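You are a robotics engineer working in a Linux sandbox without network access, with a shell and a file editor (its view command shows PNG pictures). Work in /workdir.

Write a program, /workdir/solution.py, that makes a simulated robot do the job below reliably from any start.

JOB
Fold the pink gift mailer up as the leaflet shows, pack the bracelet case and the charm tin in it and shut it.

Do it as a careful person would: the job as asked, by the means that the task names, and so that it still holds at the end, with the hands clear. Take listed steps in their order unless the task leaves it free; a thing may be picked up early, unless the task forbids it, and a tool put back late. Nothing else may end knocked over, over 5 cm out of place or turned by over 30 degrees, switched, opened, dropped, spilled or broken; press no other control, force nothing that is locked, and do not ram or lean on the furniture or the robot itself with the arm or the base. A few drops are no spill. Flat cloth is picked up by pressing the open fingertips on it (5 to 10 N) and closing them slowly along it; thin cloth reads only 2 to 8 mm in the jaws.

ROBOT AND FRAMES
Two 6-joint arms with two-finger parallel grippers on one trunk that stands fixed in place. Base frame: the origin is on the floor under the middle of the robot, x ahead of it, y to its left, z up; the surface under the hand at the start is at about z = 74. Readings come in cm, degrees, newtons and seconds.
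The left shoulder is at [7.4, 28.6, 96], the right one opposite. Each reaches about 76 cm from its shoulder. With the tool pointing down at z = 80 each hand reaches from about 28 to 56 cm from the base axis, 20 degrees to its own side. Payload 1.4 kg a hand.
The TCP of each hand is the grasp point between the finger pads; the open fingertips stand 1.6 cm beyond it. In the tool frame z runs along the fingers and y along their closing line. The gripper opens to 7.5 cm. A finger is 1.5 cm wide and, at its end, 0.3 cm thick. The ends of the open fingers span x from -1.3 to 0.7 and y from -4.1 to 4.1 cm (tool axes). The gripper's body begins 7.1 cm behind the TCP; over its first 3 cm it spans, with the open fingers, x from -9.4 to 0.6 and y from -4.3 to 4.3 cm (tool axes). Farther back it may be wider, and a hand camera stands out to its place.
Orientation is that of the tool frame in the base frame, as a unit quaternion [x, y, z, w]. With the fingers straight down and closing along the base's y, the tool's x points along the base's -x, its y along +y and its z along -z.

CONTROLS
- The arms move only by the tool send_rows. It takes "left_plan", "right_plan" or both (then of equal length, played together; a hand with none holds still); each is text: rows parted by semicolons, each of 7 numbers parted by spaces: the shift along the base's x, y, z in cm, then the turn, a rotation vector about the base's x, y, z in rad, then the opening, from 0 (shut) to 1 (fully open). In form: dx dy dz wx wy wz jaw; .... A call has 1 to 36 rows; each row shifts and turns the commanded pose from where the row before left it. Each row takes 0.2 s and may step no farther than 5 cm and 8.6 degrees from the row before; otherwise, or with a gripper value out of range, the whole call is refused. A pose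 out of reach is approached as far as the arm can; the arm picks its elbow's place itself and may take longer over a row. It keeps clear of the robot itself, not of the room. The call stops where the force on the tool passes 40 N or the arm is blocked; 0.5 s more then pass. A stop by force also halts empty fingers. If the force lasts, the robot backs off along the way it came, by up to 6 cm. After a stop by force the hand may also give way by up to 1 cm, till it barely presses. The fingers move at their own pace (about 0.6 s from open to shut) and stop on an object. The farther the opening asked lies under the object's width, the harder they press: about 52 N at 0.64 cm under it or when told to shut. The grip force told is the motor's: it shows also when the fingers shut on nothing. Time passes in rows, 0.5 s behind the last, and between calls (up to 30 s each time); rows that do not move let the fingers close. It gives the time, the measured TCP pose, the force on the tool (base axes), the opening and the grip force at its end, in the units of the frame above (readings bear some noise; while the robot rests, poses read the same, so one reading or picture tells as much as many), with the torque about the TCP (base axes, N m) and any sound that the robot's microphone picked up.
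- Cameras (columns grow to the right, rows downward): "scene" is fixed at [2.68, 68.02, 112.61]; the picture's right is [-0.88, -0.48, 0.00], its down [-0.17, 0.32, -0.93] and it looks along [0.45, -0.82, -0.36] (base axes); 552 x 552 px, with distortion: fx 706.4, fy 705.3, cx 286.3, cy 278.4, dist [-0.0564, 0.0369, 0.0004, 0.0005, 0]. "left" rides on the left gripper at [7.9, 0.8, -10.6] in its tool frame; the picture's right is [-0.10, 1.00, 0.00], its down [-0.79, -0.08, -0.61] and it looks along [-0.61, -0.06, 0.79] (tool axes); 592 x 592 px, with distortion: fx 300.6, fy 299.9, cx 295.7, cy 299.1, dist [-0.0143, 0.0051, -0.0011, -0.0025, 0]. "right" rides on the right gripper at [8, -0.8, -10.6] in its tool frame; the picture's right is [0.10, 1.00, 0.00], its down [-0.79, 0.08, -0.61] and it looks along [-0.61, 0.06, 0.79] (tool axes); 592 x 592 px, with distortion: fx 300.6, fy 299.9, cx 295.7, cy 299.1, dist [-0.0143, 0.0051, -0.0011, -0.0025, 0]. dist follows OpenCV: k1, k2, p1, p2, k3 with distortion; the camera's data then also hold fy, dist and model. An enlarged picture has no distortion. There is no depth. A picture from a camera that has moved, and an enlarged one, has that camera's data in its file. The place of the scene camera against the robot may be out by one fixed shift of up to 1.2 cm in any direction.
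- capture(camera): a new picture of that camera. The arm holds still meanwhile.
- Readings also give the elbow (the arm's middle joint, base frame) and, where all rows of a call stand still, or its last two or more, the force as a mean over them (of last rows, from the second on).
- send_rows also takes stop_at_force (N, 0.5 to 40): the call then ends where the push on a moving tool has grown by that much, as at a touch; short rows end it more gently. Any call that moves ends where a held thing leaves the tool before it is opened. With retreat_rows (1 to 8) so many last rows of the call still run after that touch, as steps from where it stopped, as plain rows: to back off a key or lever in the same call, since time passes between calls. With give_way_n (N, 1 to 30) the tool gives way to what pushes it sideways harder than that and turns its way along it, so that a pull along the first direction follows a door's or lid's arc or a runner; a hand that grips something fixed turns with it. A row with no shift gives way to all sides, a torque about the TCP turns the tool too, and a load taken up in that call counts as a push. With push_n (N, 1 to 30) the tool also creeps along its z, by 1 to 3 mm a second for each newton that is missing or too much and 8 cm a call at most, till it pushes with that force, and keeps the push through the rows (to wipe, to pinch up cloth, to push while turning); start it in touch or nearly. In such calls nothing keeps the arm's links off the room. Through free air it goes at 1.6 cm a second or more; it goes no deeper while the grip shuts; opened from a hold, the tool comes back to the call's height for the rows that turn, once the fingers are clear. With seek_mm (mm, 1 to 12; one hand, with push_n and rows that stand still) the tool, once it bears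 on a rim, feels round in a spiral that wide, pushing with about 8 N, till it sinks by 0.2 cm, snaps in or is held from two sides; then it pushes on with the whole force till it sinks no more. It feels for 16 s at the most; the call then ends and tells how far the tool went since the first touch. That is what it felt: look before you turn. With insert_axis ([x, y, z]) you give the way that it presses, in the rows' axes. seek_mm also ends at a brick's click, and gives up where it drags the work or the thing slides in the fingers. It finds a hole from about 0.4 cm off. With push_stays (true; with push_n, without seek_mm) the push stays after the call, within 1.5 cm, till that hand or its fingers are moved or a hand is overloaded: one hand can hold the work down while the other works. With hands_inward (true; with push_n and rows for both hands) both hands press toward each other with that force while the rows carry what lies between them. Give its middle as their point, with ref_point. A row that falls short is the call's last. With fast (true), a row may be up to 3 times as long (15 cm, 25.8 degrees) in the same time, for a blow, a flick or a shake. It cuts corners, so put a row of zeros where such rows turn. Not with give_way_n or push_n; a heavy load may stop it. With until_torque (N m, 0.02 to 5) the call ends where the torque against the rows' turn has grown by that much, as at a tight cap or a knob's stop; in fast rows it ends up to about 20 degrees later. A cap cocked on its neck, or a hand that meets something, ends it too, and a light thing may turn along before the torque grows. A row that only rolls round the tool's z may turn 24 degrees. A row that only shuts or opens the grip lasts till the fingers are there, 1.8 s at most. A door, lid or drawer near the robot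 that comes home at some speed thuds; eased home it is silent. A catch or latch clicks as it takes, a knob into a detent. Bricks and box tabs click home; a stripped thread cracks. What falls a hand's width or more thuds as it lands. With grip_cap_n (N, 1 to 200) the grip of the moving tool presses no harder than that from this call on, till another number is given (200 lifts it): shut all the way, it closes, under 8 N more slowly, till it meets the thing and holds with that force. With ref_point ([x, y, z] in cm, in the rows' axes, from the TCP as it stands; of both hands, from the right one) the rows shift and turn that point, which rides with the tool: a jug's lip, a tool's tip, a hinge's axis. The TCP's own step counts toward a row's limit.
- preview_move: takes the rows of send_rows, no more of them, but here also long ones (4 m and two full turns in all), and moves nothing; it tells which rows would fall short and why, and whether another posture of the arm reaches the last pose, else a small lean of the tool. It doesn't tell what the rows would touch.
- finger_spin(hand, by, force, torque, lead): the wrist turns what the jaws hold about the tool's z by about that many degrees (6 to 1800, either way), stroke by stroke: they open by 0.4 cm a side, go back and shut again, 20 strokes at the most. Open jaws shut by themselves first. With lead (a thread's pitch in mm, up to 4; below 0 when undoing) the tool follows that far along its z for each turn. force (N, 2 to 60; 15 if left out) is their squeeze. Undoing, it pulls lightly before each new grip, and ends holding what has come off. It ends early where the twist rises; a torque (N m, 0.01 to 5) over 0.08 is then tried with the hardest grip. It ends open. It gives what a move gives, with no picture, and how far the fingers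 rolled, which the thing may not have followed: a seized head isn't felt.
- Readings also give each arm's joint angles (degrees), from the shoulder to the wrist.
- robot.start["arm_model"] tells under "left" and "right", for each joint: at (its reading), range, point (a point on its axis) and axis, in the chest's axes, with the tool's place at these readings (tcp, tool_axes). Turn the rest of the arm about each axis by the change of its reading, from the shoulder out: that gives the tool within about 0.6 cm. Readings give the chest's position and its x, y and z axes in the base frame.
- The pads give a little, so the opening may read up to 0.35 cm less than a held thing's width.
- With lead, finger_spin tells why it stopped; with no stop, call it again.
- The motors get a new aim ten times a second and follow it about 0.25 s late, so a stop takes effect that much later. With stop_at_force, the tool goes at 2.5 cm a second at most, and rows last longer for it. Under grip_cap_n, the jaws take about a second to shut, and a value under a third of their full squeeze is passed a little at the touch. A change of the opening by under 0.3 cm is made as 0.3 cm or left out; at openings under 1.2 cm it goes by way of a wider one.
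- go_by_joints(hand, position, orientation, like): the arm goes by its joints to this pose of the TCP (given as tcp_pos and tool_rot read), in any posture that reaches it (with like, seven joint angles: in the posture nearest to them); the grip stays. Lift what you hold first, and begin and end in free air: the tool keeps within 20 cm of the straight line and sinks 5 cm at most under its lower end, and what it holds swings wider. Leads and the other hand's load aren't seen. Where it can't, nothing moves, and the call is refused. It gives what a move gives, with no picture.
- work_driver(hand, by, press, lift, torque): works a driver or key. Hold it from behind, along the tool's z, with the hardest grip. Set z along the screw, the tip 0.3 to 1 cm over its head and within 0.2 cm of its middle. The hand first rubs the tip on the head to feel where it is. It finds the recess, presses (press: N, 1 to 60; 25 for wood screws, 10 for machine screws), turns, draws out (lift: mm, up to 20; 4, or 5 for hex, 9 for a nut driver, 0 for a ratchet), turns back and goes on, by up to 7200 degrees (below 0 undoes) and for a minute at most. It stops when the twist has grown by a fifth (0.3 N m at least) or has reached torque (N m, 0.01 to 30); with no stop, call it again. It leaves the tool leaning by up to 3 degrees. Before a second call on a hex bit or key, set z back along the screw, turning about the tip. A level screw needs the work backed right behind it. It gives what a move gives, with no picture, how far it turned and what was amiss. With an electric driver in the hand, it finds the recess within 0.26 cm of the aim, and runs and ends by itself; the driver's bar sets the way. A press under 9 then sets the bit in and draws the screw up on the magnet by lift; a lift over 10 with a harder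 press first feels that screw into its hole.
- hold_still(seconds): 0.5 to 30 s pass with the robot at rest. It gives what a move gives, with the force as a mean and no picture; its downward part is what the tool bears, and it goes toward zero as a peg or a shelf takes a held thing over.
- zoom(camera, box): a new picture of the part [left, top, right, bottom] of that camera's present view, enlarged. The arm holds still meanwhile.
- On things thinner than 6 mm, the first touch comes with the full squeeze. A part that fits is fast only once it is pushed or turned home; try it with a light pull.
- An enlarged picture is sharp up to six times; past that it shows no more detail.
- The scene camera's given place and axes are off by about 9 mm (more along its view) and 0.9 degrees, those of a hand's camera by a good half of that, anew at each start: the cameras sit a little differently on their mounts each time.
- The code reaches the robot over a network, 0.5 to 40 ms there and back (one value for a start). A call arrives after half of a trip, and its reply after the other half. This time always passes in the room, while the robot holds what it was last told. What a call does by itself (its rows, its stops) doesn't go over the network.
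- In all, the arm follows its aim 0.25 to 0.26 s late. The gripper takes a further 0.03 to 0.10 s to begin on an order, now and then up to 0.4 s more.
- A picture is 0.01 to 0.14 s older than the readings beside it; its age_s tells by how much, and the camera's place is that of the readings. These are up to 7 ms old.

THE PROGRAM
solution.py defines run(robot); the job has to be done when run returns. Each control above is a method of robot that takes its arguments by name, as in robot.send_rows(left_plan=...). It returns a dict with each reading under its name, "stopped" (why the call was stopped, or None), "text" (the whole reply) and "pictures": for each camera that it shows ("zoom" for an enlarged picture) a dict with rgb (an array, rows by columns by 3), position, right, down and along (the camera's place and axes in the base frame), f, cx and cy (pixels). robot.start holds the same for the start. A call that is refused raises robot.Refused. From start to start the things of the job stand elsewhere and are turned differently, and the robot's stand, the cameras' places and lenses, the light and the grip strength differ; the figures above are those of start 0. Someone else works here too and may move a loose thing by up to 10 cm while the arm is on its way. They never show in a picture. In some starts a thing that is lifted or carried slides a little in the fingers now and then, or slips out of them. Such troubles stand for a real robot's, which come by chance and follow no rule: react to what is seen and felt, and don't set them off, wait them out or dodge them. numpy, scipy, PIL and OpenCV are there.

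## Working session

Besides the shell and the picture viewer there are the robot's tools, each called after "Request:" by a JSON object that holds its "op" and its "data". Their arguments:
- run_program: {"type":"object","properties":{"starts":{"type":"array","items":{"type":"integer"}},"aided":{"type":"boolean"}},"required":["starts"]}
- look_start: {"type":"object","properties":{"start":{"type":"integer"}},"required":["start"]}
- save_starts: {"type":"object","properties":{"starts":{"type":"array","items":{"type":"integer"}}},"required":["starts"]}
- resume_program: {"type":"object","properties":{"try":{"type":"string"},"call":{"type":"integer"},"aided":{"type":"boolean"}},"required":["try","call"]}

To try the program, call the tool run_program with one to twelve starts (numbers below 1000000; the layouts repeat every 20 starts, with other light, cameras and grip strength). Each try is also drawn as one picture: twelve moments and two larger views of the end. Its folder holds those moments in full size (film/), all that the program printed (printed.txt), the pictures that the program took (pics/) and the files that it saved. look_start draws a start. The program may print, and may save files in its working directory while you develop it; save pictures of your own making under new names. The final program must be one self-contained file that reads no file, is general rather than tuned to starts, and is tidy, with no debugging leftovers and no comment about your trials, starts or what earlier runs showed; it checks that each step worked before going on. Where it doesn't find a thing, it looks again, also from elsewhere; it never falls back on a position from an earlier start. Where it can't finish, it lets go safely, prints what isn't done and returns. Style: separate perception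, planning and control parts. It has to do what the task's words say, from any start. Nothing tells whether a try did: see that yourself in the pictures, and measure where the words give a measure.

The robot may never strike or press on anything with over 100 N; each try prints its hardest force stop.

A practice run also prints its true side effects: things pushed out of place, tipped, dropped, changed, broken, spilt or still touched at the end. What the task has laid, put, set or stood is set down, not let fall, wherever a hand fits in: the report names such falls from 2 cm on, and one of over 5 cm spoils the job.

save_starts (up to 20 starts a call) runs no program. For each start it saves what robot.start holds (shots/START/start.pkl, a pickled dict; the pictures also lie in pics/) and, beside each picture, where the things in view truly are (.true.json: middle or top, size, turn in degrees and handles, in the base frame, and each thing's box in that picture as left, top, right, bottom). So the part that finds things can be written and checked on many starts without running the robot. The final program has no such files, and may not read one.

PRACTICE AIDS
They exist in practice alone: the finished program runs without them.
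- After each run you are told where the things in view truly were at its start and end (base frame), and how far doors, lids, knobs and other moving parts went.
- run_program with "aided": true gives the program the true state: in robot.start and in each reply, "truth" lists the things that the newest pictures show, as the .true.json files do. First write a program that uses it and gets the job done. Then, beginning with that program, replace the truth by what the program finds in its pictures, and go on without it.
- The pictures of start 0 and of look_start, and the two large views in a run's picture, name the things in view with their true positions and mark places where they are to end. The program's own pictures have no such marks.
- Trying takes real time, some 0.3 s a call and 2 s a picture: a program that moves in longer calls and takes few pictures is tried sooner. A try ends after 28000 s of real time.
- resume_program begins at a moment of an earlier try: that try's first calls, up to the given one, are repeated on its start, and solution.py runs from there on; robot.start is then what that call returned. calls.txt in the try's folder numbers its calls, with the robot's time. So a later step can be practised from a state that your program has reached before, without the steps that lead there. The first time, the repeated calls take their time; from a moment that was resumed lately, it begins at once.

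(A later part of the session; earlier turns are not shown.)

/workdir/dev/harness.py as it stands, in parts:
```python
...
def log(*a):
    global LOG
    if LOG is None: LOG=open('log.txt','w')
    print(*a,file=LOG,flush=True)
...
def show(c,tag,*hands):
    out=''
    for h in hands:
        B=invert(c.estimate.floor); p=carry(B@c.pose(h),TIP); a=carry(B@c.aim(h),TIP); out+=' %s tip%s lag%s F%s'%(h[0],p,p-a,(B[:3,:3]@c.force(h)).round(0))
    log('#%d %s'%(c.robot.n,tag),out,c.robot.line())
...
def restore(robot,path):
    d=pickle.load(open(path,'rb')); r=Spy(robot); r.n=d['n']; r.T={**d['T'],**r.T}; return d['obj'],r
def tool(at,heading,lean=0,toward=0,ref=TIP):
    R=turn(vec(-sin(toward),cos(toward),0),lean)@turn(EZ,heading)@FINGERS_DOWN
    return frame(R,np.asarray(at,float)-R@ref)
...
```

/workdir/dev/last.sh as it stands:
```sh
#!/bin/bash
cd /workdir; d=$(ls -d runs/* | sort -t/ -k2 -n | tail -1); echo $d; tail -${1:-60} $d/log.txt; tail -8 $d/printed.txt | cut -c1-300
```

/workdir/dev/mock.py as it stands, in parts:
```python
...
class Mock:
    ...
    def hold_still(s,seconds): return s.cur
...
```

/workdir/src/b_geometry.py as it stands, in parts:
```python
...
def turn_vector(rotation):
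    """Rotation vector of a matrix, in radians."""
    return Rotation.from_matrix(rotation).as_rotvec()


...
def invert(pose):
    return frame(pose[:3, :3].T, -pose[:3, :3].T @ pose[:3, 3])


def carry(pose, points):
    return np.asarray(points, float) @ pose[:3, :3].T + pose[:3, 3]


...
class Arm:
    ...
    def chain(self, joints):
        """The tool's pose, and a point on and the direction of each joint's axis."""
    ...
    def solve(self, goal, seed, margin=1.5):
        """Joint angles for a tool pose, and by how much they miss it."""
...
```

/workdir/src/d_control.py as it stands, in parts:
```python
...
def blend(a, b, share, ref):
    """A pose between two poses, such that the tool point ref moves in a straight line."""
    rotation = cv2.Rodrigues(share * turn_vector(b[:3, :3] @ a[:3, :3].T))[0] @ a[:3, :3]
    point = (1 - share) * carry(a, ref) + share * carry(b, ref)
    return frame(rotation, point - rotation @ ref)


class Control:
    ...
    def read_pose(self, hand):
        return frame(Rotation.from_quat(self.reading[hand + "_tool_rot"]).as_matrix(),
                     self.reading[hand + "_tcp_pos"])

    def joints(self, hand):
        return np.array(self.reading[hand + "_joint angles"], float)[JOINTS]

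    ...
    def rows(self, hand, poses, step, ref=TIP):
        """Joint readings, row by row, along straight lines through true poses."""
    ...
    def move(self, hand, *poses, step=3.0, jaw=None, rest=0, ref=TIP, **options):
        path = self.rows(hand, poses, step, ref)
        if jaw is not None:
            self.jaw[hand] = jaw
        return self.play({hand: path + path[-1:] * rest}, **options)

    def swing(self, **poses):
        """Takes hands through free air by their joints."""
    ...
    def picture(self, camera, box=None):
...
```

Request:
{"op": "run_program", "data": {"starts": [14], "aided": true}}

```text
start 14: the program ran to its end; ended at 129 s after 79 calls; force stops 0; side effects: none; picture: runs/008_start14/film.png
truly, at the start (base frame, cm): pink gift mailer middle [38.2, 3.9, 74.1], turned 177.0 degrees; bracelet case middle [41.8, -40.7, 74.9], turned 24.0 degrees; pink gift mailer inside top [38.2, 3.7, 74.3], turned 177.0 degrees; charm tin middle [38.3, 33.7, 74.8], turned -66.0 degrees; pink gift mailer wall top middle [38.8, 17.6, 74.1], turned to -0.0 degrees (shut 90.0, open 0.0); pink gift mailer front wall middle [38.7, 14.4, 74.1], turned to -0.0 degrees (shut 90.0, open 0.0); pink gift mailer inner wall middle [38.9, 20.7, 74.1], turned to -0.0 degrees (shut 90.0, open 0.0); pink gift mailer right front ear middle [27.2, 14.6, 74.1], turned to -0.0 degrees (shut 90.0, open 0.0); pink gift mailer left front ear middle [50.1, 13.6, 74.1], turned to -0.0 degrees (shut 90.0, open 0.0); pink gift mailer right lid wing middle [26.8, -16.5, 74.1], turned to 0.0 degrees (shut 90.0, open 0.0); pink gift mailer right side middle [26.7, 4.4, 74.1], turned to -0.0 degrees (shut 90.0, open 0.0); pink gift mailer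 lid middle [37.2, -16.6, 74.1], turned to 0.0 degrees (shut 90.0, open 0.0); pink gift mailer right back ear middle [26.2, -5.9, 74.1], turned to 0.0 degrees (shut 90.0, open 0.0); pink gift mailer back wall middle [37.7, -6.7, 74.1], turned to -0.0 degrees (shut 90.0, open 0.0); pink gift mailer lid flap middle [36.8, -26.2, 74.1], turned to 0.0 degrees (shut 90.0, open 0.0); pink gift mailer left side middle [49.7, 3.3, 74.1], turned to -0.0 degrees (shut 90.0, open 0.0)
truly, at the end (base frame, cm): pink gift mailer middle [40.2, 3.7, 74.2], turned 177.0 degrees; bracelet case middle [41.8, -40.7, 74.9], turned 24.0 degrees; pink gift mailer inside top [40.2, 3.5, 74.3], turned 177.0 degrees; charm tin middle [38.3, 33.7, 74.8], turned -66.0 degrees; pink gift mailer lid flap middle [38.4, -26.3, 74.2], turned to 0.0 degrees (shut 90.0, open 0.0); pink gift mailer right lid wing middle [28.6, -16.5, 74.2], turned to 0.1 degrees (shut 90.0, open 0.0); pink gift mailer inner wall middle [41.2, 20.5, 74.2], turned to -0.0 degrees (shut 90.0, open 0.0); pink gift mailer right front ear middle [29.3, 14.6, 74.2], turned to 0.2 degrees (shut 90.0, open 0.0); pink gift mailer lid middle [39.0, -16.8, 74.2], turned to -0.0 degrees (shut 90.0, open 0.0); pink gift mailer wall top middle [41.0, 17.4, 74.2], turned to -0.0 degrees (shut 90.0, open 0.0); pink gift mailer front wall middle [40.8, 14.2, 74.2], turned to 0.0 degrees (shut 90.0, open 0.0); pink gift mailer left lid wing middle [49.3, -17.7, 74.2], turned to 0.0 degrees (shut 90.0, open 0.0); pink gift mailer right back ear middle [28.1, -5.9, 74.2], turned to 0.3 degrees (shut 90.0, open 0.0); pink gift mailer right side middle [28.7, 4.4, 74.2], turned to -0.0 degrees (shut 90.0, open 0.0); pink gift mailer back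 wall middle [39.6, -6.8, 74.2], turned to 0.0 degrees (shut 90.0, open 0.0); pink gift mailer left front ear middle [52.3, 13.3, 74.2], turned to 0.0 degrees (shut 90.0, open 0.0)
truly, parts that move: pink gift mailer wall top turns from 90 (shut) to 0 (open) degrees: -0 at the start, -0 to -0 on the way, -0 at the end; pink gift mailer front wall turns from 90 (shut) to 0 (open) degrees: -0 at the start, -0 to -0 on the way, 0 at the end; pink gift mailer inner wall turns from 90 (shut) to 0 (open) degrees: -0 at the start, -0 to -0 on the way, -0 at the end; pink gift mailer right front ear turns from 90 (shut) to 0 (open) degrees: -0 at the start, -0 to 0.2 on the way, 0.2 at the end; pink gift mailer left front ear turns from 90 (shut) to 0 (open) degrees: -0 at the start, -0 to -0 on the way, 0 at the end; pink gift mailer right lid wing turns from 90 (shut) to 0 (open) degrees: 0 at the start, 0 to 0.1 on the way, 0.1 at the end; pink gift mailer right side turns from 90 (shut) to 0 (open) degrees: -0 at the start, -0 to 0.1 on the way, -0 at the end; pink gift mailer lid turns from 90 (shut) to 0 (open) degrees: 0 at the start, -0.1 to 0 on the way, -0 at the end
```

```bash
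/workdir/dev/last.sh | cut -c1-170
```

```text
runs/008_start14
tips True
left (149, 157)
left (216, 218)
left (139, 152)
left (115, 115)
left (154, 165)
left (188, 196)
[ 0.37 -0.13  0.68 -2.43  1.46  1.51  0.    0.04  0.02  0.72  1.07  0.27 -0.37  0.11  0.35  0.13 -0.58 -0.36 -0.15 -0.19  0.66 -0.34  0.21  0.02]
tips True
right (182, 188)
right (176, 176)
right (129, 130)
right (127, 127)
right (122, 123)
right (185, 195)
[-0.07  0.05  0.11  3.62  1.4  -2.99  0.    0.04  0.03  0.7   1.11  0.3   1.52  0.57 -0.45 -0.04 -0.9  -0.07  0.11  0.28  1.25  0.08  0.03 -0.32]
CHECKPOINT cal call 29
#31 above  l tip[-0.01  2.91  1.24] lag[-0.01 -0.1   0.24] F[-0.  0.  2.] box 38.2 3.9 74.1 y-3 t0 | 
#32 z0.4  l tip[0.01 2.86 0.6 ] lag[ 0.01 -0.14  0.2 ] F[-0.  0.  3.] box 38.2 3.9 74.1 y-3 t0 | 
#33 z0.0  l tip[0.01 2.87 0.22] lag[ 0.01 -0.13  0.22] F[-0.  0.  3.] box 38.2 3.9 74.1 y-3 t0 | 
#34 z-0.4  l tip[-0.02  2.89  0.12] lag[-0.01 -0.11  0.52] F[-2.  1.  8.] box 38.2 3.9 74.1 y-3 t0 | 
#35 z-0.8  l tip[-0.04  2.88  0.07] lag[-0.04 -0.12  0.87] F[-2.  1. 14.] box 38.2 3.9 74.1 y-3 t0 | 
#36 z-1.4  l tip[-0.16  2.97 -0.08] lag[-0.16 -0.03  1.32] F[ 0. -0. 23.] box 38.2 3.9 74.1 y-3 t0 | 
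#39 above  l tip[-0.16  3.11  0.99] lag[-0.16  0.11 -0.01] F[-3.  1.  3.] box 38.2 3.9 74.1 y-3 t0 | 
#40 z0.4  l tip[-0.14  3.07  0.47] lag[-0.13  0.07  0.07] F[-2.  1.  3.] box 38.2 3.9 74.1 y-3 t0 | 
#41 z0.0  l tip[-0.22  3.    0.4 ] lag[-0.21 -0.    0.4 ] F[-2.  2. 10.] box 38.2 3.9 74.1 y-3 t0 | 
#42 z-0.4  l tip[-0.27  2.96  0.31] lag[-0.27 -0.04  0.71] F[-3.  4. 18.] box 38.2 3.9 74.1 y-3 t0 | 
#43 z-0.8  l tip[-0.31  2.94  0.2 ] lag[-0.31 -0.06  1.  ] F[-6.  8. 27.] box 38.2 3.9 74.1 y-3 t0 | 
#44 z-1.4  l tip[-0.53  3.02 -0.25] lag[-0.52  0.02  1.15] F[-4.  9. 33.] box 38.2 3.9 74.1 y-3 t0 | 
#47 above  l tip[-10.11   2.86   1.08] lag[-0.11 -0.14  0.08] F[0. 1. 3.] box 38.2 3.8 74.1 y-3 t0 | 
#48 z0.4  l tip[-10.12   2.86   0.47] lag[-0.12 -0.14  0.07] F[1. 0. 3.] box 38.2 3.8 74.1 y-3 t0 | 
#49 z0.0  l tip[-9.96  3.01  0.32] lag[0.05 0.01 0.32] F[-2.  1.  7.] box 38.2 3.8 74.1 y-3 t0 | 
#50 z-0.4  l tip[-9.69  3.08  0.25] lag[0.31 0.08 0.65] F[-4.  0. 13.] box 38.5 3.9 74.1 y-3 t0 | 
#51 z-0.8  l tip[-9.37  3.13  0.19] lag[0.63 0.13 0.99] F[-6.  1. 17.] box 38.9 3.9 74.1 y-3 t0 | 
#52 z-1.4  l tip[-8.84  3.23  0.11] lag[1.16 0.22 1.51] F[-8. -0. 23.] box 39.4 3.9 74.2 y-3 t0 | 
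#56 above  r tip[ 0.04 -3.09  1.31] lag[ 0.04 -0.09  0.31] F[-0. -1.  3.] box 39.4 3.9 74.2 y-3 t0 | 
#57 z0.4  r tip[ 0.09 -3.06  0.67] lag[ 0.09 -0.06  0.27] F[-1. -1.  3.] box 39.4 3.9 74.2 y-3 t0 | 
#58 z0.0  r tip[ 0.08 -3.05  0.28] lag[ 0.08 -0.05  0.28] F[-1. -1.  2.] box 39.4 3.9 74.2 y-3 t0 | 
#59 z-0.4  r tip[ 0.07 -3.09  0.06] lag[ 0.07 -0.09  0.46] F[-1. -0.  6.] box 39.4 3.9 74.1 y-3 t0 | 
#60 z-0.8  r tip[ 0.06 -3.09 -0.02] lag[ 0.06 -0.09  0.78] F[ 1.  1. 10.] box 39.4 3.9 74.1 y-3 t0 | 
#61 z-1.4  r tip[ 0.01 -3.14 -0.14] lag[ 0.02 -0.14  1.26] F[ 2.  2. 18.] box 39.4 3.9 74.1 y-3 t0 | 
#64 above  r tip[ 0.05 -3.17  1.13] lag[ 0.05 -0.17  0.13] F[-1. -0.  3.] box 39.4 3.9 74.1 y-3 t0 | 
#65 z0.4  r tip[ 0.06 -3.1   0.57] lag[ 0.06 -0.1   0.17] F[-1.  0.  3.] box 39.4 3.9 74.1 y-3 t0 | 
#66 z0.0  r tip[ 0.01 -3.23  0.29] lag[ 0.01 -0.23  0.29] F[-1. -1.  5.] box 39.4 3.9 74.1 y-3 t0 | 
#67 z-0.4  r tip[-0.14 -3.09  0.16] lag[-0.14 -0.09  0.56] F[-3. -4. 14.] box 39.4 3.9 74.1 y-3 t0 | 
#68 z-0.8  r tip[-0.18 -3.11  0.04] lag[-0.18 -0.11  0.84] F[-5. -8. 22.] box 39.4 3.9 74.1 y-3 t0 | 
#69 z-1.4  r tip[-0.31 -3.18 -0.29] lag[-0.3  -0.17  1.11] F[ -4. -10.  31.] box 39.4 3.9 74.1 y-3 t0 | 
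#72 above  r tip[-10.21  -3.01   1.17] lag[-0.21 -0.01  0.17] F[-0. -0.  2.] box 39.4 3.9 74.1 y-3 t0 | 
#73 z0.4  r tip[-10.21  -3.     0.5 ] lag[-0.21  0.    0.1 ] F[-0. -0.  3.] box 39.4 3.9 74.1 y-3 t0 | 
#74 z0.0  r tip[-10.16  -3.09   0.19] lag[-0.16 -0.09  0.19] F[-1. -2.  4.] box 39.4 3.9 74.1 y-3 t0 | 
#75 z-0.4  r tip[-10.    -3.12   0.12] lag[ 0.   -0.12  0.52] F[-4. -3. 10.] box 39.6 3.8 74.1 y-3 t0 | 
#76 z-0.8  r tip[-9.8  -3.17  0.07] lag[ 0.2  -0.17  0.87] F[-5. -2. 14.] box 39.8 3.8 74.1 y-3 t0 | 
#77 z-1.4  r tip[-9.47 -3.2  -0.06] lag[ 0.53 -0.19  1.34] F[-7. -0. 19.] box 40.2 3.7 74.1 y-3 t0 | 
```

```bash
cd /workdir; cat > solution.py <<'E'
import sys; sys.path.insert(0,'/workdir/dev')
from harness import *
def run(robot):
    c,r=restore(robot,'/workdir/runs/008_start14/ck_cal.pkl'); c.robot=r; e=c.estimate
    B=e.floor
    c.picture('scene')
    H=lambda z:B@tool((4,5,z),-90,15,90)
    c.move('left',H(4)); c.move('left',H(-0.4),step=1,rest=2); show(c,'hold','left')
    P=lambda x,z:B@tool((x,-3,z),90,25,180)
    c.move('right',P(-15.6,6)); c.move('right',P(-15.6,-0.2),step=1,rest=2); show(c,'down','right'); c.picture('right')
    c.move('right',P(-14.0,-0.15),step=0.4,rest=1); show(c,'push','right')
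    def A(a,r=5.3): return P(-8.65-r*cos(a),-0.1+r*sin(a))
    for a in (5,10,20,30,45,60):
        c.move('right',A(a),step=0.4); show(c,'arc%d'%a,'right')
        if a in (10,45): c.picture('right')
    c.move('right',P(-15.5,4.5),step=1,rest=3); show(c,'release','right')
    c.robot.hold_still(seconds=5); show(c,'wait')
    for a in (90,110,130):
        c.move('right',P(-15.5,3),*[P(-8.65-4.5*cos(b)-0.4*sin(b),4.5*sin(b)-0.4*cos(b)) for b in range(40,a+1,10)],step=1,rest=1); show(c,'push%d'%a,'right')
        c.move('right',*[P(-8.65-4.5*cos(b)-0.4*sin(b),4.5*sin(b)-0.4*cos(b)) for b in range(a,50,-10)],P(-15.5,3),step=1,rest=3); show(c,'release','right')
        c.robot.hold_still(seconds=10); show(c,'wait')
    c.picture('right'); c.picture('scene')
E
python3 dev/mock.py 14 /workdir/runs/008_start14/ck_cal.pkl 2>&1 | tail -5
```

```text
mock ok
```

Request:
{"op": "resume_program", "data": {"try": "008_start14", "call": 29, "aided": true}}

```text
start 14: the program ran to its end; ended at 118 s after 28 calls; force stops 0; side effects: gift mailer is still touched; picture: runs/009_start14/film.png
truly, at the start (base frame, cm): pink gift mailer middle [38.2, 3.9, 74.1], turned 177.0 degrees; bracelet case middle [41.8, -40.7, 74.9], turned 24.0 degrees; pink gift mailer inside top [38.2, 3.7, 74.3], turned 177.0 degrees; charm tin middle [38.3, 33.7, 74.8], turned -66.0 degrees; pink gift mailer wall top middle [38.8, 17.6, 74.1], turned to -0.0 degrees (shut 90.0, open 0.0); pink gift mailer front wall middle [38.7, 14.4, 74.1], turned to -0.0 degrees (shut 90.0, open 0.0); pink gift mailer inner wall middle [38.9, 20.7, 74.1], turned to -0.0 degrees (shut 90.0, open 0.0); pink gift mailer right front ear middle [27.2, 14.6, 74.1], turned to -0.0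 degrees (shut 90.0, open 0.0); pink gift mailer left front ear middle [50.1, 13.6, 74.1], turned to -0.0 degrees (shut 90.0, open 0.0); pink gift mailer right lid wing middle [26.8, -16.5, 74.1], turned to 0.0 degrees (shut 90.0, open 0.0); pink gift mailer right side middle [26.7, 4.4, 74.1], turned to -0.0 degrees (shut 90.0, open 0.0); pink gift mailer lid middle [37.2, -16.6, 74.1], turned to 0.0 degrees (shut 90.0, open 0.0); pink gift mailer right back ear middle [26.2, -5.9, 74.1], turned to 0.0 degrees (shut 90.0, open 0.0); pink gift mailer back wall middle [37.7, -6.7, 74.1], turned to -0.0 degrees (shut 90.0, open 0.0); pink gift mailer lid flap middle [36.8, -26.2, 74.1], turned to 0.0 degrees (shut 90.0, open 0.0); pink gift mailer left side middle [49.7, 3.3, 74.1], turned to -0.0 degrees (shut 90.0, open 0.0)
truly, at the end (base frame, cm): pink gift mailer middle [38.2, 3.9, 74.1], turned 177.0 degrees; bracelet case middle [41.8, -40.7, 74.9], turned 24.0 degrees; pink gift mailer inside top [38.2, 3.7, 74.3], turned 177.0 degrees; charm tin middle [38.3, 33.7, 74.8], turned -66.0 degrees; pink gift mailer right side middle [26.7, 4.4, 74.2], turned to 0.0 degrees (shut 90.0, open 0.0); pink gift mailer front wall middle [38.7, 14.4, 74.1], turned to 0.0 degrees (shut 90.0, open 0.0); pink gift mailer right back ear middle [26.2, -5.9, 74.2], turned to -0.0 degrees (shut 90.0, open 0.0); pink gift mailer left front ear middle [50.1, 13.6, 74.2], turned to 0.0 degrees (shut 90.0, open 0.0); pink gift mailer wall top middle [38.8, 17.6, 74.2], turned to -0.0 degrees (shut 90.0, open 0.0); pink gift mailer left side middle [49.7, 3.3, 74.1], turned to 0.0 degrees (shut 90.0, open 0.0); pink gift mailer inner wall middle [39.0, 20.7, 74.2], turned to -0.0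 degrees (shut 90.0, open 0.0); pink gift mailer right front ear middle [27.2, 14.6, 74.1], turned to 0.0 degrees (shut 90.0, open 0.0); pink gift mailer back wall middle [37.7, -6.7, 74.2], turned to 0.0 degrees (shut 90.0, open 0.0); pink gift mailer left back ear middle [49.2, -6.9, 74.2], turned to 0.0 degrees (shut 90.0, open 0.0); pink gift mailer lid middle [37.2, -16.7, 74.2], turned to -0.0 degrees (shut 90.0, open 0.0); pink gift mailer left lid wing middle [47.6, -17.5, 74.1], turned to 0.0 degrees (shut 90.0, open 0.0)
truly, parts that move: pink gift mailer wall top turns from 90 (shut) to 0 (open) degrees: -0 at the start, -0 to -0 on the way, -0 at the end; pink gift mailer front wall turns from 90 (shut) to 0 (open) degrees: -0 at the start, -0 to -0 on the way, 0 at the end; pink gift mailer inner wall turns from 90 (shut) to 0 (open) degrees: -0 at the start, -0 to -0 on the way, -0 at the end; pink gift mailer right front ear turns from 90 (shut) to 0 (open) degrees: -0 at the start, -0 to -0 on the way, 0 at the end; pink gift mailer left front ear turns from 90 (shut) to 0 (open) degrees: -0 at the start, -0 to -0 on the way, 0 at the end; pink gift mailer right lid wing turns from 90 (shut) to 0 (open) degrees: 0 at the start, 0 to 0 on the way, -0 at the end; pink gift mailer right side turns from 90 (shut) to 0 (open) degrees: -0 at the start, -0 to -0 on the way, 0 at the end; pink gift mailer lid turns from 90 (shut) to 0 (open) degrees: 0 at the start, 0 to 0 on the way, -0 at the end
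```

```bash
/workdir/dev/last.sh | cut -c1-170
```

```text
runs/009_start14
#32 hold  l tip[3.78 5.15 0.21] lag[-0.21  0.15  0.61] F[ 0.  1. 12.] box 38.2 3.9 74.1 y-3 t0 | 
  TEXT 33 right hand out of reach, approached as far as the arm can: row 14 (row 14: the arm would meet the robot's body; short by 2.1 cm and 4.0 degrees)
  TEXT 34 right hand out of reach, approached as far as the arm can: row 1 (row 1: the arm would meet the robot's body; short by 0.9 cm and 1.0 degrees)
#34 down  r tip[-15.6   -4.95   6.62] lag[0. 0. 0.] F[-2. -5.  1.] box 38.2 3.9 74.1 y-3 t0 | 
  TEXT 36 right hand out of reach, approached as far as the arm can: row 1 (row 1: the arm would meet the robot's body; short by 0.3 cm and 0.0 degrees)
#36 push  r tip[-15.6   -4.94   6.62] lag[0. 0. 0.] F[-1. -5.  1.] box 38.2 3.9 74.1 y-3 t0 | 
  TEXT 37 right hand out of reach, approached as far as the arm can: row 1 (row 1: the arm would meet the robot's body; short by 0.4 cm and 0.0 degrees)
#37 arc5  r tip[-15.6   -4.93   6.62] lag[0. 0. 0.] F[-1. -5.  1.] box 38.2 3.9 74.1 y-3 t0 | 
  TEXT 38 right hand out of reach, approached as far as the arm can: row 1 (row 1: the arm would meet the robot's body; short by 0.4 cm and 0.0 degrees)
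#38 arc10  r tip[-15.59  -4.93   6.62] lag[0. 0. 0.] F[ 0. -4.  2.] box 38.2 3.9 74.1 y-3 t0 | 
  TEXT 40 right hand out of reach, approached as far as the arm can: row 1 (row 1: the arm would meet the robot's body; short by 0.4 cm and 0.0 degrees)
#40 arc20  r tip[-15.59  -4.93   6.62] lag[0. 0. 0.] F[-0. -4.  1.] box 38.2 3.9 74.1 y-3 t0 | 
  TEXT 41 right hand out of reach, approached as far as the arm can: row 1 (row 1: the arm would meet the robot's body; short by 0.4 cm and 0.0 degrees)
#41 arc30  r tip[-15.59  -4.92   6.61] lag[0. 0. 0.] F[-0. -5.  1.] box 38.2 3.9 74.1 y-3 t0 | 
  TEXT 42 right hand out of reach, approached as far as the arm can: row 1 (row 1: the arm would meet the robot's body; short by 0.4 cm and 0.0 degrees)
#42 arc45  r tip[-15.59  -4.92   6.61] lag[0. 0. 0.] F[ 0. -4.  1.] box 38.2 3.9 74.1 y-3 t0 | 
  TEXT 44 right hand out of reach, approached as far as the arm can: row 6 (row 6: the arm would meet the robot's body; short by 0.4 cm and 0.0 degrees)
#44 arc60  r tip[-14.04  -4.45   5.77] lag[0. 0. 0.] F[-1. -6.  1.] box 38.2 3.9 74.1 y-3 t0 | 
  TEXT 45 right hand out of reach, approached as far as the arm can: row 1 (row 1: the arm would meet the robot's body; short by 0.8 cm and 1.0 degrees)
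#45 release  r tip[-14.03  -4.44   5.76] lag[0. 0. 0.] F[-2. -5.  2.] box 38.2 3.9 74.1 y-3 t0 | 
#46 wait  box 38.2 3.9 74.1 y-3 t0 | 
  TEXT 47 right hand out of reach, approached as far as the arm can: row 1 (row 1: the arm would meet the robot's body; short by 0.9 cm and 1.0 degrees)
#47 push90  r tip[-14.01  -4.41   5.78] lag[0. 0. 0.] F[-1. -4.  1.] box 38.2 3.9 74.1 y-3 t0 | 
  TEXT 48 right hand out of reach, approached as far as the arm can: row 11 (row 11: the arm would meet the robot's body; short by 0.3 cm and 0.0 degrees)
#48 release  r tip[-12.45  -2.88   3.52] lag[0. 0. 0.] F[2. 1. 2.] box 38.2 3.9 74.1 y-3 t0 | 
#49 wait  box 38.2 3.9 74.1 y-3 t0 | 
  TEXT 50 right hand out of reach, approached as far as the arm can: row 1 (row 1: the arm would meet the robot's body; short by 0.8 cm and 0.0 degrees)
#50 push110  r tip[-12.45  -2.94   3.5 ] lag[0. 0. 0.] F[1. 1. 1.] box 38.2 3.9 74.1 y-3 t0 | 
  TEXT 51 right hand out of reach, approached as far as the arm can: row 13 (row 13: the arm would meet the robot's body; short by 0.4 cm and 0.0 degrees)
#51 release  r tip[-12.33  -2.84   3.52] lag[0. 0. 0.] F[ 1.  3. -0.] box 38.2 3.9 74.1 y-3 t0 | 
#52 wait  box 38.2 3.9 74.1 y-3 t0 | 
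  TEXT 53 right hand out of reach, approached as far as the arm can: row 1 (row 1: the arm would meet the robot's body; short by 0.8 cm and 0.0 degrees)
#53 push130  r tip[-12.39  -2.87   3.47] lag[0. 0. 0.] F[ 1.  1. -0.] box 38.2 3.9 74.1 y-3 t0 | 
  TEXT 54 right hand out of reach, approached as far as the arm can: row 16 (row 16: the arm would meet the robot's body; short by 0.6 cm and 0.0 degrees)
#54 release  r tip[-12.51  -2.99   3.36] lag[0. 0. 0.] F[ 2.  2. -2.] box 38.2 3.9 74.1 y-3 t0 | 
#55 wait  box 38.2 3.9 74.1 y-3 t0 | 
```

```bash
cd /workdir; cat > solution.py <<'E'
import sys,re; sys.path.insert(0,'/workdir/dev')
from harness import *
def probe(c,h,pre,a,b,n=24):
    ps=pre+[a]+[blend(a,b,k/n,TIP) for k in range(1,n+1)]; last=c.sent[h]; rows=[]
    for p in ps:
        rows.append(' '.join('%.4f'%v for v in [*(p[:3,3]-last[:3,3]),*turn_vector(p[:3,:3]@last[:3,:3].T),c.jaw[h]])); last=p
    t=c.robot.r.preview_move(**{h+'_plan':'; '.join(rows)})['text']
    m=re.search(r'\(row (\d+): ([^;]*); short by ([\d.]+)',t)
    if not m: return None,ps[-1],'free'
    k=int(m.group(1))-1
    return k-len(pre),ps[k],m.group(2)
def run(robot):
    c,r=restore(robot,'/workdir/runs/008_start14/ck_cal.pkl'); c.robot=r; e=c.estimate
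    rng=np.random.default_rng(1); out=[]
    c.swing(left=tool((26,50,92),0),right=tool((36,-10,88),40))
    for i in range(150):
        hd=rng.uniform(-50,150); ln=rng.uniform(0,40); tw=rng.uniform(0,360); y=rng.uniform(-15,12); z=rng.choice([74,74,80,86])
        a,b=tool((34,y,z),hd,ln,tw),tool((16,y,z),hd,ln,tw)
        k,p,why=probe(c,'right',[],a,b); out.append(('body',k,p,why,c.read_pose('left'),c.joints('left'),0.0))
    for lp in [tool((38,4,80),-90,20,90),tool((38,4,80),-40),tool((36,2,80),-130,15,45),tool((36,2,80),40,15,90)]:
        c.swing(right=tool((30,-30,88),40)); c.swing(left=lp); c.move('left',lp,rest=2)
        for i in range(60):
            hd=rng.uniform(-50,150); ln=rng.uniform(0,40); tw=rng.uniform(180,360); x=rng.uniform(28,46); z=rng.choice([74,80,80,86,92])
            a,b=tool((x,-18,z),hd,ln,tw),tool((x,6,z),hd,ln,tw)
            k,p,why=probe(c,'right',[],a,b,32); out.append(('hand',k,p,why,c.read_pose('left'),c.joints('left'),0.0))
    pickle.dump((out,c.arms),open('probe.pkl','wb'))
    import collections; log(collections.Counter((o[0],o[3][:40]) for o in out))
E
```

```text
(no output)
```

Request:
{"op": "resume_program", "data": {"try": "008_start14", "call": 29, "aided": true}}

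```text
start 14: the program ran to its end; ended at 94 s after 403 calls; force stops 0; side effects: none; picture: runs/010_start14/film.png
truly, at the start (base frame, cm): pink gift mailer middle [38.2, 3.9, 74.1], turned 177.0 degrees; bracelet case middle [41.8, -40.7, 74.9], turned 24.0 degrees; pink gift mailer inside top [38.2, 3.7, 74.3], turned 177.0 degrees; charm tin middle [38.3, 33.7, 74.8], turned -66.0 degrees; pink gift mailer wall top middle [38.8, 17.6, 74.1], turned to -0.0 degrees (shut 90.0, open 0.0); pink gift mailer front wall middle [38.7, 14.4, 74.1], turned to -0.0 degrees (shut 90.0, open 0.0); pink gift mailer inner wall middle [38.9, 20.7, 74.1], turned to -0.0 degrees (shut 90.0, open 0.0); pink gift mailer right front ear middle [27.2, 14.6, 74.1], turned to -0.0 degrees (shut 90.0, open 0.0); pink gift mailer left front ear middle [50.1, 13.6, 74.1], turned to -0.0 degrees (shut 90.0, open 0.0); pink gift mailer right lid wing middle [26.8, -16.5, 74.1], turned to 0.0 degrees (shut 90.0, open 0.0); pink gift mailer right side middle [26.7, 4.4, 74.1], turned to -0.0 degrees (shut 90.0, open 0.0); pink gift mailer lid middle [37.2, -16.6, 74.1], turned to 0.0 degrees (shut 90.0, open 0.0); pink gift mailer right back ear middle [26.2, -5.9, 74.1], turned to 0.0 degrees (shut 90.0, open 0.0); pink gift mailer back wall middle [37.7, -6.7, 74.1], turned to -0.0 degrees (shut 90.0, open 0.0); pink gift mailer lid flap middle [36.8, -26.2, 74.1], turned to 0.0 degrees (shut 90.0, open 0.0); pink gift mailer left side middle [49.7, 3.3, 74.1], turned to -0.0 degrees (shut 90.0, open 0.0)
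truly, at the end (base frame, cm): pink gift mailer middle [38.2, 3.9, 74.1], turned 177.0 degrees; bracelet case middle [41.8, -40.7, 74.9], turned 24.0 degrees; pink gift mailer inside top [38.2, 3.7, 74.3], turned 177.0 degrees; charm tin middle [38.3, 33.7, 74.8], turned -66.0 degrees; pink gift mailer back wall middle [37.7, -6.7, 74.1], turned to -0.0 degrees (shut 90.0, open 0.0); pink gift mailer right side middle [26.7, 4.4, 74.1], turned to -0.0 degrees (shut 90.0, open 0.0); pink gift mailer front wall middle [38.7, 14.4, 74.1], turned to -0.0 degrees (shut 90.0, open 0.0); pink gift mailer right back ear middle [26.2, -5.9, 74.1], turned to 0.0 degrees (shut 90.0, open 0.0); pink gift mailer left side middle [49.7, 3.3, 74.1], turned to -0.0 degrees (shut 90.0, open 0.0); pink gift mailer right front ear middle [27.2, 14.6, 74.1], turned to -0.0 degrees (shut 90.0, open 0.0); pink gift mailer wall top middle [38.8, 17.6, 74.1], turned to -0.0 degrees (shut 90.0, open 0.0); pink gift mailer lid flap middle [36.8, -26.2, 74.1], turned to 0.0 degrees (shut 90.0, open 0.0); pink gift mailer left back ear middle [49.2, -6.9, 74.1], turned to 0.0 degrees (shut 90.0, open 0.0); pink gift mailer left front ear middle [50.1, 13.6, 74.1], turned to -0.0 degrees (shut 90.0, open 0.0); pink gift mailer inner wall middle [38.9, 20.7, 74.1], turned to -0.0 degrees (shut 90.0, open 0.0); pink gift mailer lid middle [37.2, -16.6, 74.1], turned to 0.0 degrees (shut 90.0, open 0.0)
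truly, parts that move: pink gift mailer wall top turns from 90 (shut) to 0 (open) degrees: -0 at the start, -0 to -0 on the way, -0 at the end; pink gift mailer front wall turns from 90 (shut) to 0 (open) degrees: -0 at the start, -0 to -0 on the way, -0 at the end; pink gift mailer inner wall turns from 90 (shut) to 0 (open) degrees: -0 at the start, -0 to -0 on the way, -0 at the end; pink gift mailer right front ear turns from 90 (shut) to 0 (open) degrees: -0 at the start, -0 to -0 on the way, -0 at the end; pink gift mailer left front ear turns from 90 (shut) to 0 (open) degrees: -0 at the start, -0 to -0 on the way, -0 at the end; pink gift mailer right lid wing turns from 90 (shut) to 0 (open) degrees: 0 at the start, 0 to 0 on the way, 0 at the end; pink gift mailer right side turns from 90 (shut) to 0 (open) degrees: -0 at the start, -0 to -0 on the way, -0 at the end; pink gift mailer lid turns from 90 (shut) to 0 (open) degrees: 0 at the start, 0 to 0 on the way, 0 at the end
```

```bash
/workdir/dev/last.sh | cut -c1-1000
```

```text
runs/010_start14
Counter({('hand', 'the arm would meet the other arm'): 191, ('body', "the arm would meet the robot's body"): 113, ('body', 'joint 4 at its end (1 is at the shoulder'): 25, ('hand', 'joint 4 at its end (1 is at the shoulder'): 20, ('hand', 'joint 6 at its end (1 is at the shoulder'): 16, ('hand', 'free'): 11, ('body', 'free'): 10, ('body', "the arm can't take that pose from this p"): 1, ('body', 'joint 6 at its end (1 is at the shoulder'): 1, ('hand', "the arm can't take that pose from this p"): 1, ('hand', "the arm would meet the robot's body"): 1})
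```

```bash
cd /workdir; cat > dev/fitclear.py <<'E'
from harness import *
from scipy.optimize import least_squares
out,arms=pickle.load(open('/workdir/runs/010_start14/probe.pkl','rb'))
# spheres in tool frame (x,y,z,r); y mirrored
S0=np.array([(0,0,0.5,1.0),(-1.2,0,-2.5,2.0),(-2,0,-6,2.8),(-6,0,-6,2.8),(-1.5,2.2,-9,2.2),(-7,2.2,-9,2.2),(-4.3,0,-13,3.3),(-4.3,0,-17,3.3),(8.6,0,-11.3,2.0),(4,0,-13,1.0),(-8,0,-17,3.3)])
def sph(S,T,q,arm,ra):
    P=np.vstack([S[:,:3],S[:,:3]*(1,-1,1)]); _,pts,ax=arm.chain(q)
    L=np.array([pts[3]+(pts[2]-pts[3])*k for k in (0,.15,.3,.45,.6,.8,1)]+[(pts[3]+pts[4])/2,pts[4]])
    return np.vstack([carry(T,P),L]),np.r_[S[:,3],S[:,3],ra[0],[ra[1]]*6,ra[2],ra[3]]
D=[]
for kind,k,p,why,lp,lq,j in out:
    if k is None or 'meet' not in why or k<1: continue
    q,m=arms['right'].solve(p,arms['right'].rest)
    p=p.copy(); p[:3,3]+= vec(0.375,0,0) if kind=='body' else vec(0,-0.375,0)
    if m<0.1: D.append(('body' if 'body' in why else 'hand',p,q,lp,lq,arms['right'].chain(q)[1],arms['left'].chain(lq)[1]))
print(len(D))
def sp(S,T,pts,ra):
    P=np.vstack([S[:,:3],S[:,:3]*(1,-1,1)])
    L=np.array([pts[3]+(pts[2]-pts[3])*k for k in (0,.15,.3,.45,.6,.8,1)]+[(pts[3]+pts[4])/2,pts[4]])
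    return np.vstack([carry(T,P),L]),np.r_[S[:,3],S[:,3],ra[0],[ra[1]]*6,ra[2],ra[3]]
x0=np.r_[S0.ravel(),[3.5,3,3.3,3.3],[14,84,91,1,1]]
def res(x,info=False):
    S=x[:S0.size].reshape(-1,4); ra=x[S0.size:S0.size+4]; xb,z0,z1,mb,mh=x[-5:]; r=[];w=[]
    for kind,p,q,lp,lq,pr,pl in D:
        A,R=sp(S,p,pr,ra)
        if kind=='body':
            d=np.hypot(np.maximum(A[:,0]-xb,0),np.maximum(np.maximum(z0-A[:,2],A[:,2]-z1),0))-R-mb; w.append(d.argmin())
        else:
            B,RB=sp(S,lp,pl,ra); d=np.linalg.norm(A[:,None]-B[None],axis=2)-R[:,None]-RB[None]-mh; w.append(np.unravel_index(d.argmin(),d.shape))
        r.append(d.min())
    return (np.array(r),w) if info else np.r_[r,(x-x0)*0.35]
r,w=res(x0,True); kinds=np.array([d[0] for d in D])
for k in ('body','hand'): print(k,np.percentile(r[kinds==k],[5,25,50,75,95]))
o=least_squares(res,x0,loss='soft_l1',f_scale=0.5); r,w=res(o.x,True)
for k in ('body','hand'): print(k,np.percentile(r[kinds==k],[0,5,25,50,75,95,100]))
print(o.x[:S0.size].reshape(-1,4),o.x[S0.size:])
import collections; print(collections.Counter(int(i)%11 if i<22 else int(i) for a in w for i in np.atleast_1d(a)))
E
cd dev; python3 fitclear.py
```

```text
301
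body [-3.   -1.96 -0.2   1.01  1.93]
hand [-3.23 -1.59 -0.48  1.02  2.01]
body [-2.72 -0.04 -0.04  0.    0.01  0.07  0.6 ]
hand [-2.   -1.39 -0.39 -0.01  0.41  1.06  2.32]
[[  2.02  -2.69   1.84   1.73]
 [ -2.14   0.    -1.82   1.15]
 [ -1.93   1.47  -4.48   1.41]
 [ -5.44  -0.14  -6.27   1.27]
 [ -1.03   1.66  -8.62   1.34]
 [ -7.83   3.85  -7.37   1.78]
 [ -3.53  -0.   -13.87   1.4 ]
 [ -4.15  -0.02 -16.8    2.91]
 [ 10.71  -0.   -10.64   1.74]
 [  3.85   0.   -13.89  -0.31]
 [ -7.5    0.   -16.59   1.87]] [ 5.76  4.62  3.28  4.87 17.25 78.2  90.13 -1.74 -0.64]
Counter({30: 185, 5: 145, 8: 53, 0: 41, 22: 38, 2: 6, 4: 5, 9: 4, 1: 3, 10: 2, 24: 2, 6: 2, 3: 1, 23: 1, 7: 1, 25: 1})
```

```bash
cd /workdir/dev; cat > fitclear2.py <<'E'
from harness import *
from scipy.optimize import least_squares
import collections
out,arms=pickle.load(open('/workdir/runs/010_start14/probe.pkl','rb'))
D=[]
for kind,k,p,why,lp,lq,j in out:
    if k is None or 'meet' not in why or k<1: continue
    p=p.copy(); p[:3,3]+= vec(0.375,0,0) if kind=='body' else vec(0,-0.375,0)
    q,m=arms['right'].solve(p,arms['right'].rest)
    if m<0.1: D.append(('body' if 'body' in why else 'hand',p,lp,arms['right'].chain(q)[1],arms['left'].chain(lq)[1]))
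print(carry(invert(D[0][1]),D[0][3]))
for d in [d for d in D if d[0]=='body'][:400:5]:
    print('J5',d[3][4][[0,2]],'J6',d[3][5][[0,2]],'tcp',d[1][[0,2],3],'cam',carry(d[1],(8,0,-10.6))[[0,2]],'heel',carry(d[1],(-8,0,-8))[[0,2]],'mid',carry(d[1],(-4.3,0,-8))[[0,2]])
E
python3 fitclear2.py
```

```text
[[ 32.73 -20.57 -15.57]
 [ 30.11 -21.7  -19.11]
 [  8.45 -20.46 -34.15]
 [ -6.39  -3.49 -22.85]
 [ -7.82   1.96 -16.63]
 [ -4.39  -0.01 -13.1 ]]
J5 [26.76 89.96] J6 [26.61 87.27] tcp [29.25 75.37] cam [18.22 82.57] heel [31.74 83.76] mid [28.89 82.98]
J5 [18.56 93.35] J6 [18.91 88.54] tcp [23.27 75.43] cam [17.74 81.09] heel [21.53 85.71] mid [20.89 84.13]
J5 [24.72 98.24] J6 [21.31 94.79] tcp [18.45 81.42] cam [27.37 85.96] heel [17.16 92.48] mid [19.28 90.46]
J5 [18.99 98.22] J6 [18.09 94.16] tcp [22.71 81.55] cam [23.27 92.06] heel [17.91 89.12] mid [19.28 89.21]
J5 [23.46 98.06] J6 [21.44 94.97] tcp [17.96 81.6 ] cam [10.59 91.36] heel [24.77 90.25] mid [21.51 89.91]
J5 [19.5  92.01] J6 [19.57 87.83] tcp [24.67 75.44] cam [18.07 83.39] heel [22.69 83.96] mid [21.9 83.3]
J5 [21.37 98.98] J6 [19.87 95.  ] tcp [17.78 81.6 ] cam [ 9.04 91.22] heel [23.86 90.35] mid [20.52 89.96]
J5 [23.73 92.04] J6 [21.81 88.26] tcp [26.59 75.58] cam [31.58 86.74] heel [19.6  82.91] mid [22.43 83.2 ]
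J5 [20.7  96.56] J6 [19.2  93.71] tcp [17.9  81.55] cam [14.97 93.28] heel [20.53 88.11] mid [19.25 88.71]
J5 [29.4  91.38] J6 [27.9  86.31] tcp [30.05 75.3 ] cam [19.04 82.72] heel [33.   82.71] mid [30.03 82.23]
J5 [17.84 96.89] J6 [17.83 93.85] tcp [19.71 81.51] cam [12.68 91.41] heel [21.09 89.09] mid [19.33 89.06]
J5 [30.65 92.53] J6 [27.67 88.85] tcp [23.97 75.6 ] cam [16.34 85.91] heel [31.11 83.89] mid [27.71 83.75]
J5 [28.7  93.53] J6 [27.41 89.05] tcp [29.32 75.51] cam [18.29 82.09] heel [32.52 85.8 ] mid [29.48 84.39]
J5 [17.58 94.62] J6 [18.25 92.76] tcp [21.65 81.28] cam [ 9.65 86.97] heel [23.82 89.95] mid [20.86 88.8 ]
J5 [16.68 98.22] J6 [16.11 94.41] tcp [19.03 81.56] cam [17.01 91.82] heel [17.09 89.48] mid [17.2  89.43]
J5 [24.16 93.08] J6 [21.07 88.96] tcp [18.89 75.47] cam [20.57 81.07] heel [20.27 86.15] mid [20.24 84.45]
J5 [22.42 92.27] J6 [21.47 88.38] tcp [25.82 75.58] cam [29.15 86.35] heel [20.01 83.21] mid [22.2  83.34]
J5 [18.11 98.43] J6 [18.26 94.99] tcp [18.97 81.55] cam [ 9.03 89.57] heel [22.84 91.07] mid [19.84 90.16]
J5 [31.76 88.01] J6 [28.01 84.37] tcp [24.03 75.24] cam [17.4  86.35] heel [31.   79.11] mid [27.84 80.3 ]
J5 [20.81 99.68] J6 [18.66 95.36] tcp [17.99 81.56] cam [19.41 88.94] heel [18.   91.73] mid [18.28 90.52]
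J5 [24.91 90.86] J6 [22.73 87.77] tcp [16.76 75.55] cam [11.43 87.29] heel [25.08 82.17] mid [21.83 82.76]
J5 [31.44 93.2 ] J6 [29.8  88.99] tcp [27.53 75.59] cam [18.11 84.95] heel [34.1  84.46] mid [30.49 83.98]
J5 [26.02 90.78] J6 [22.63 87.  ] tcp [17.42 75.49] cam [11.56 87.4 ] heel [25.24 81.33] mid [22.02 82.16]
```

```bash
cd /workdir; ls; ls src dev runs; wc -l src/* dev/*
```

```text
dev
pics
runs
shots
solution.py
src
start0
dev:
__pycache__
armerr.py
cam0.py
fitclear.py
fitclear2.py
flat0.py
geo.py
harness.py
last.sh
lib0.py
meas.py
mock.py
mont.py
tips0.py

runs:
002_start15
003_start7
004_start14
005_start14
006_start14
007_start14
008_start14
009_start14
010_start14

src:
a_head.py
b_geometry.py
c_perception.py
d_control.py
     19 src/a_head.py
    185 src/b_geometry.py
    269 src/c_perception.py
    132 src/d_control.py
      0 dev/__pycache__
     31 dev/armerr.py
     17 dev/cam0.py
     37 dev/fitclear.py
     13 dev/fitclear2.py
     65 dev/flat0.py
     20 dev/geo.py
     62 dev/harness.py
      2 dev/last.sh
     94 dev/lib0.py
     17 dev/meas.py
     40 dev/mock.py
     12 dev/mont.py
     26 dev/tips0.py
   1041 totalwc: dev/__pycache__: Is a directory
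```

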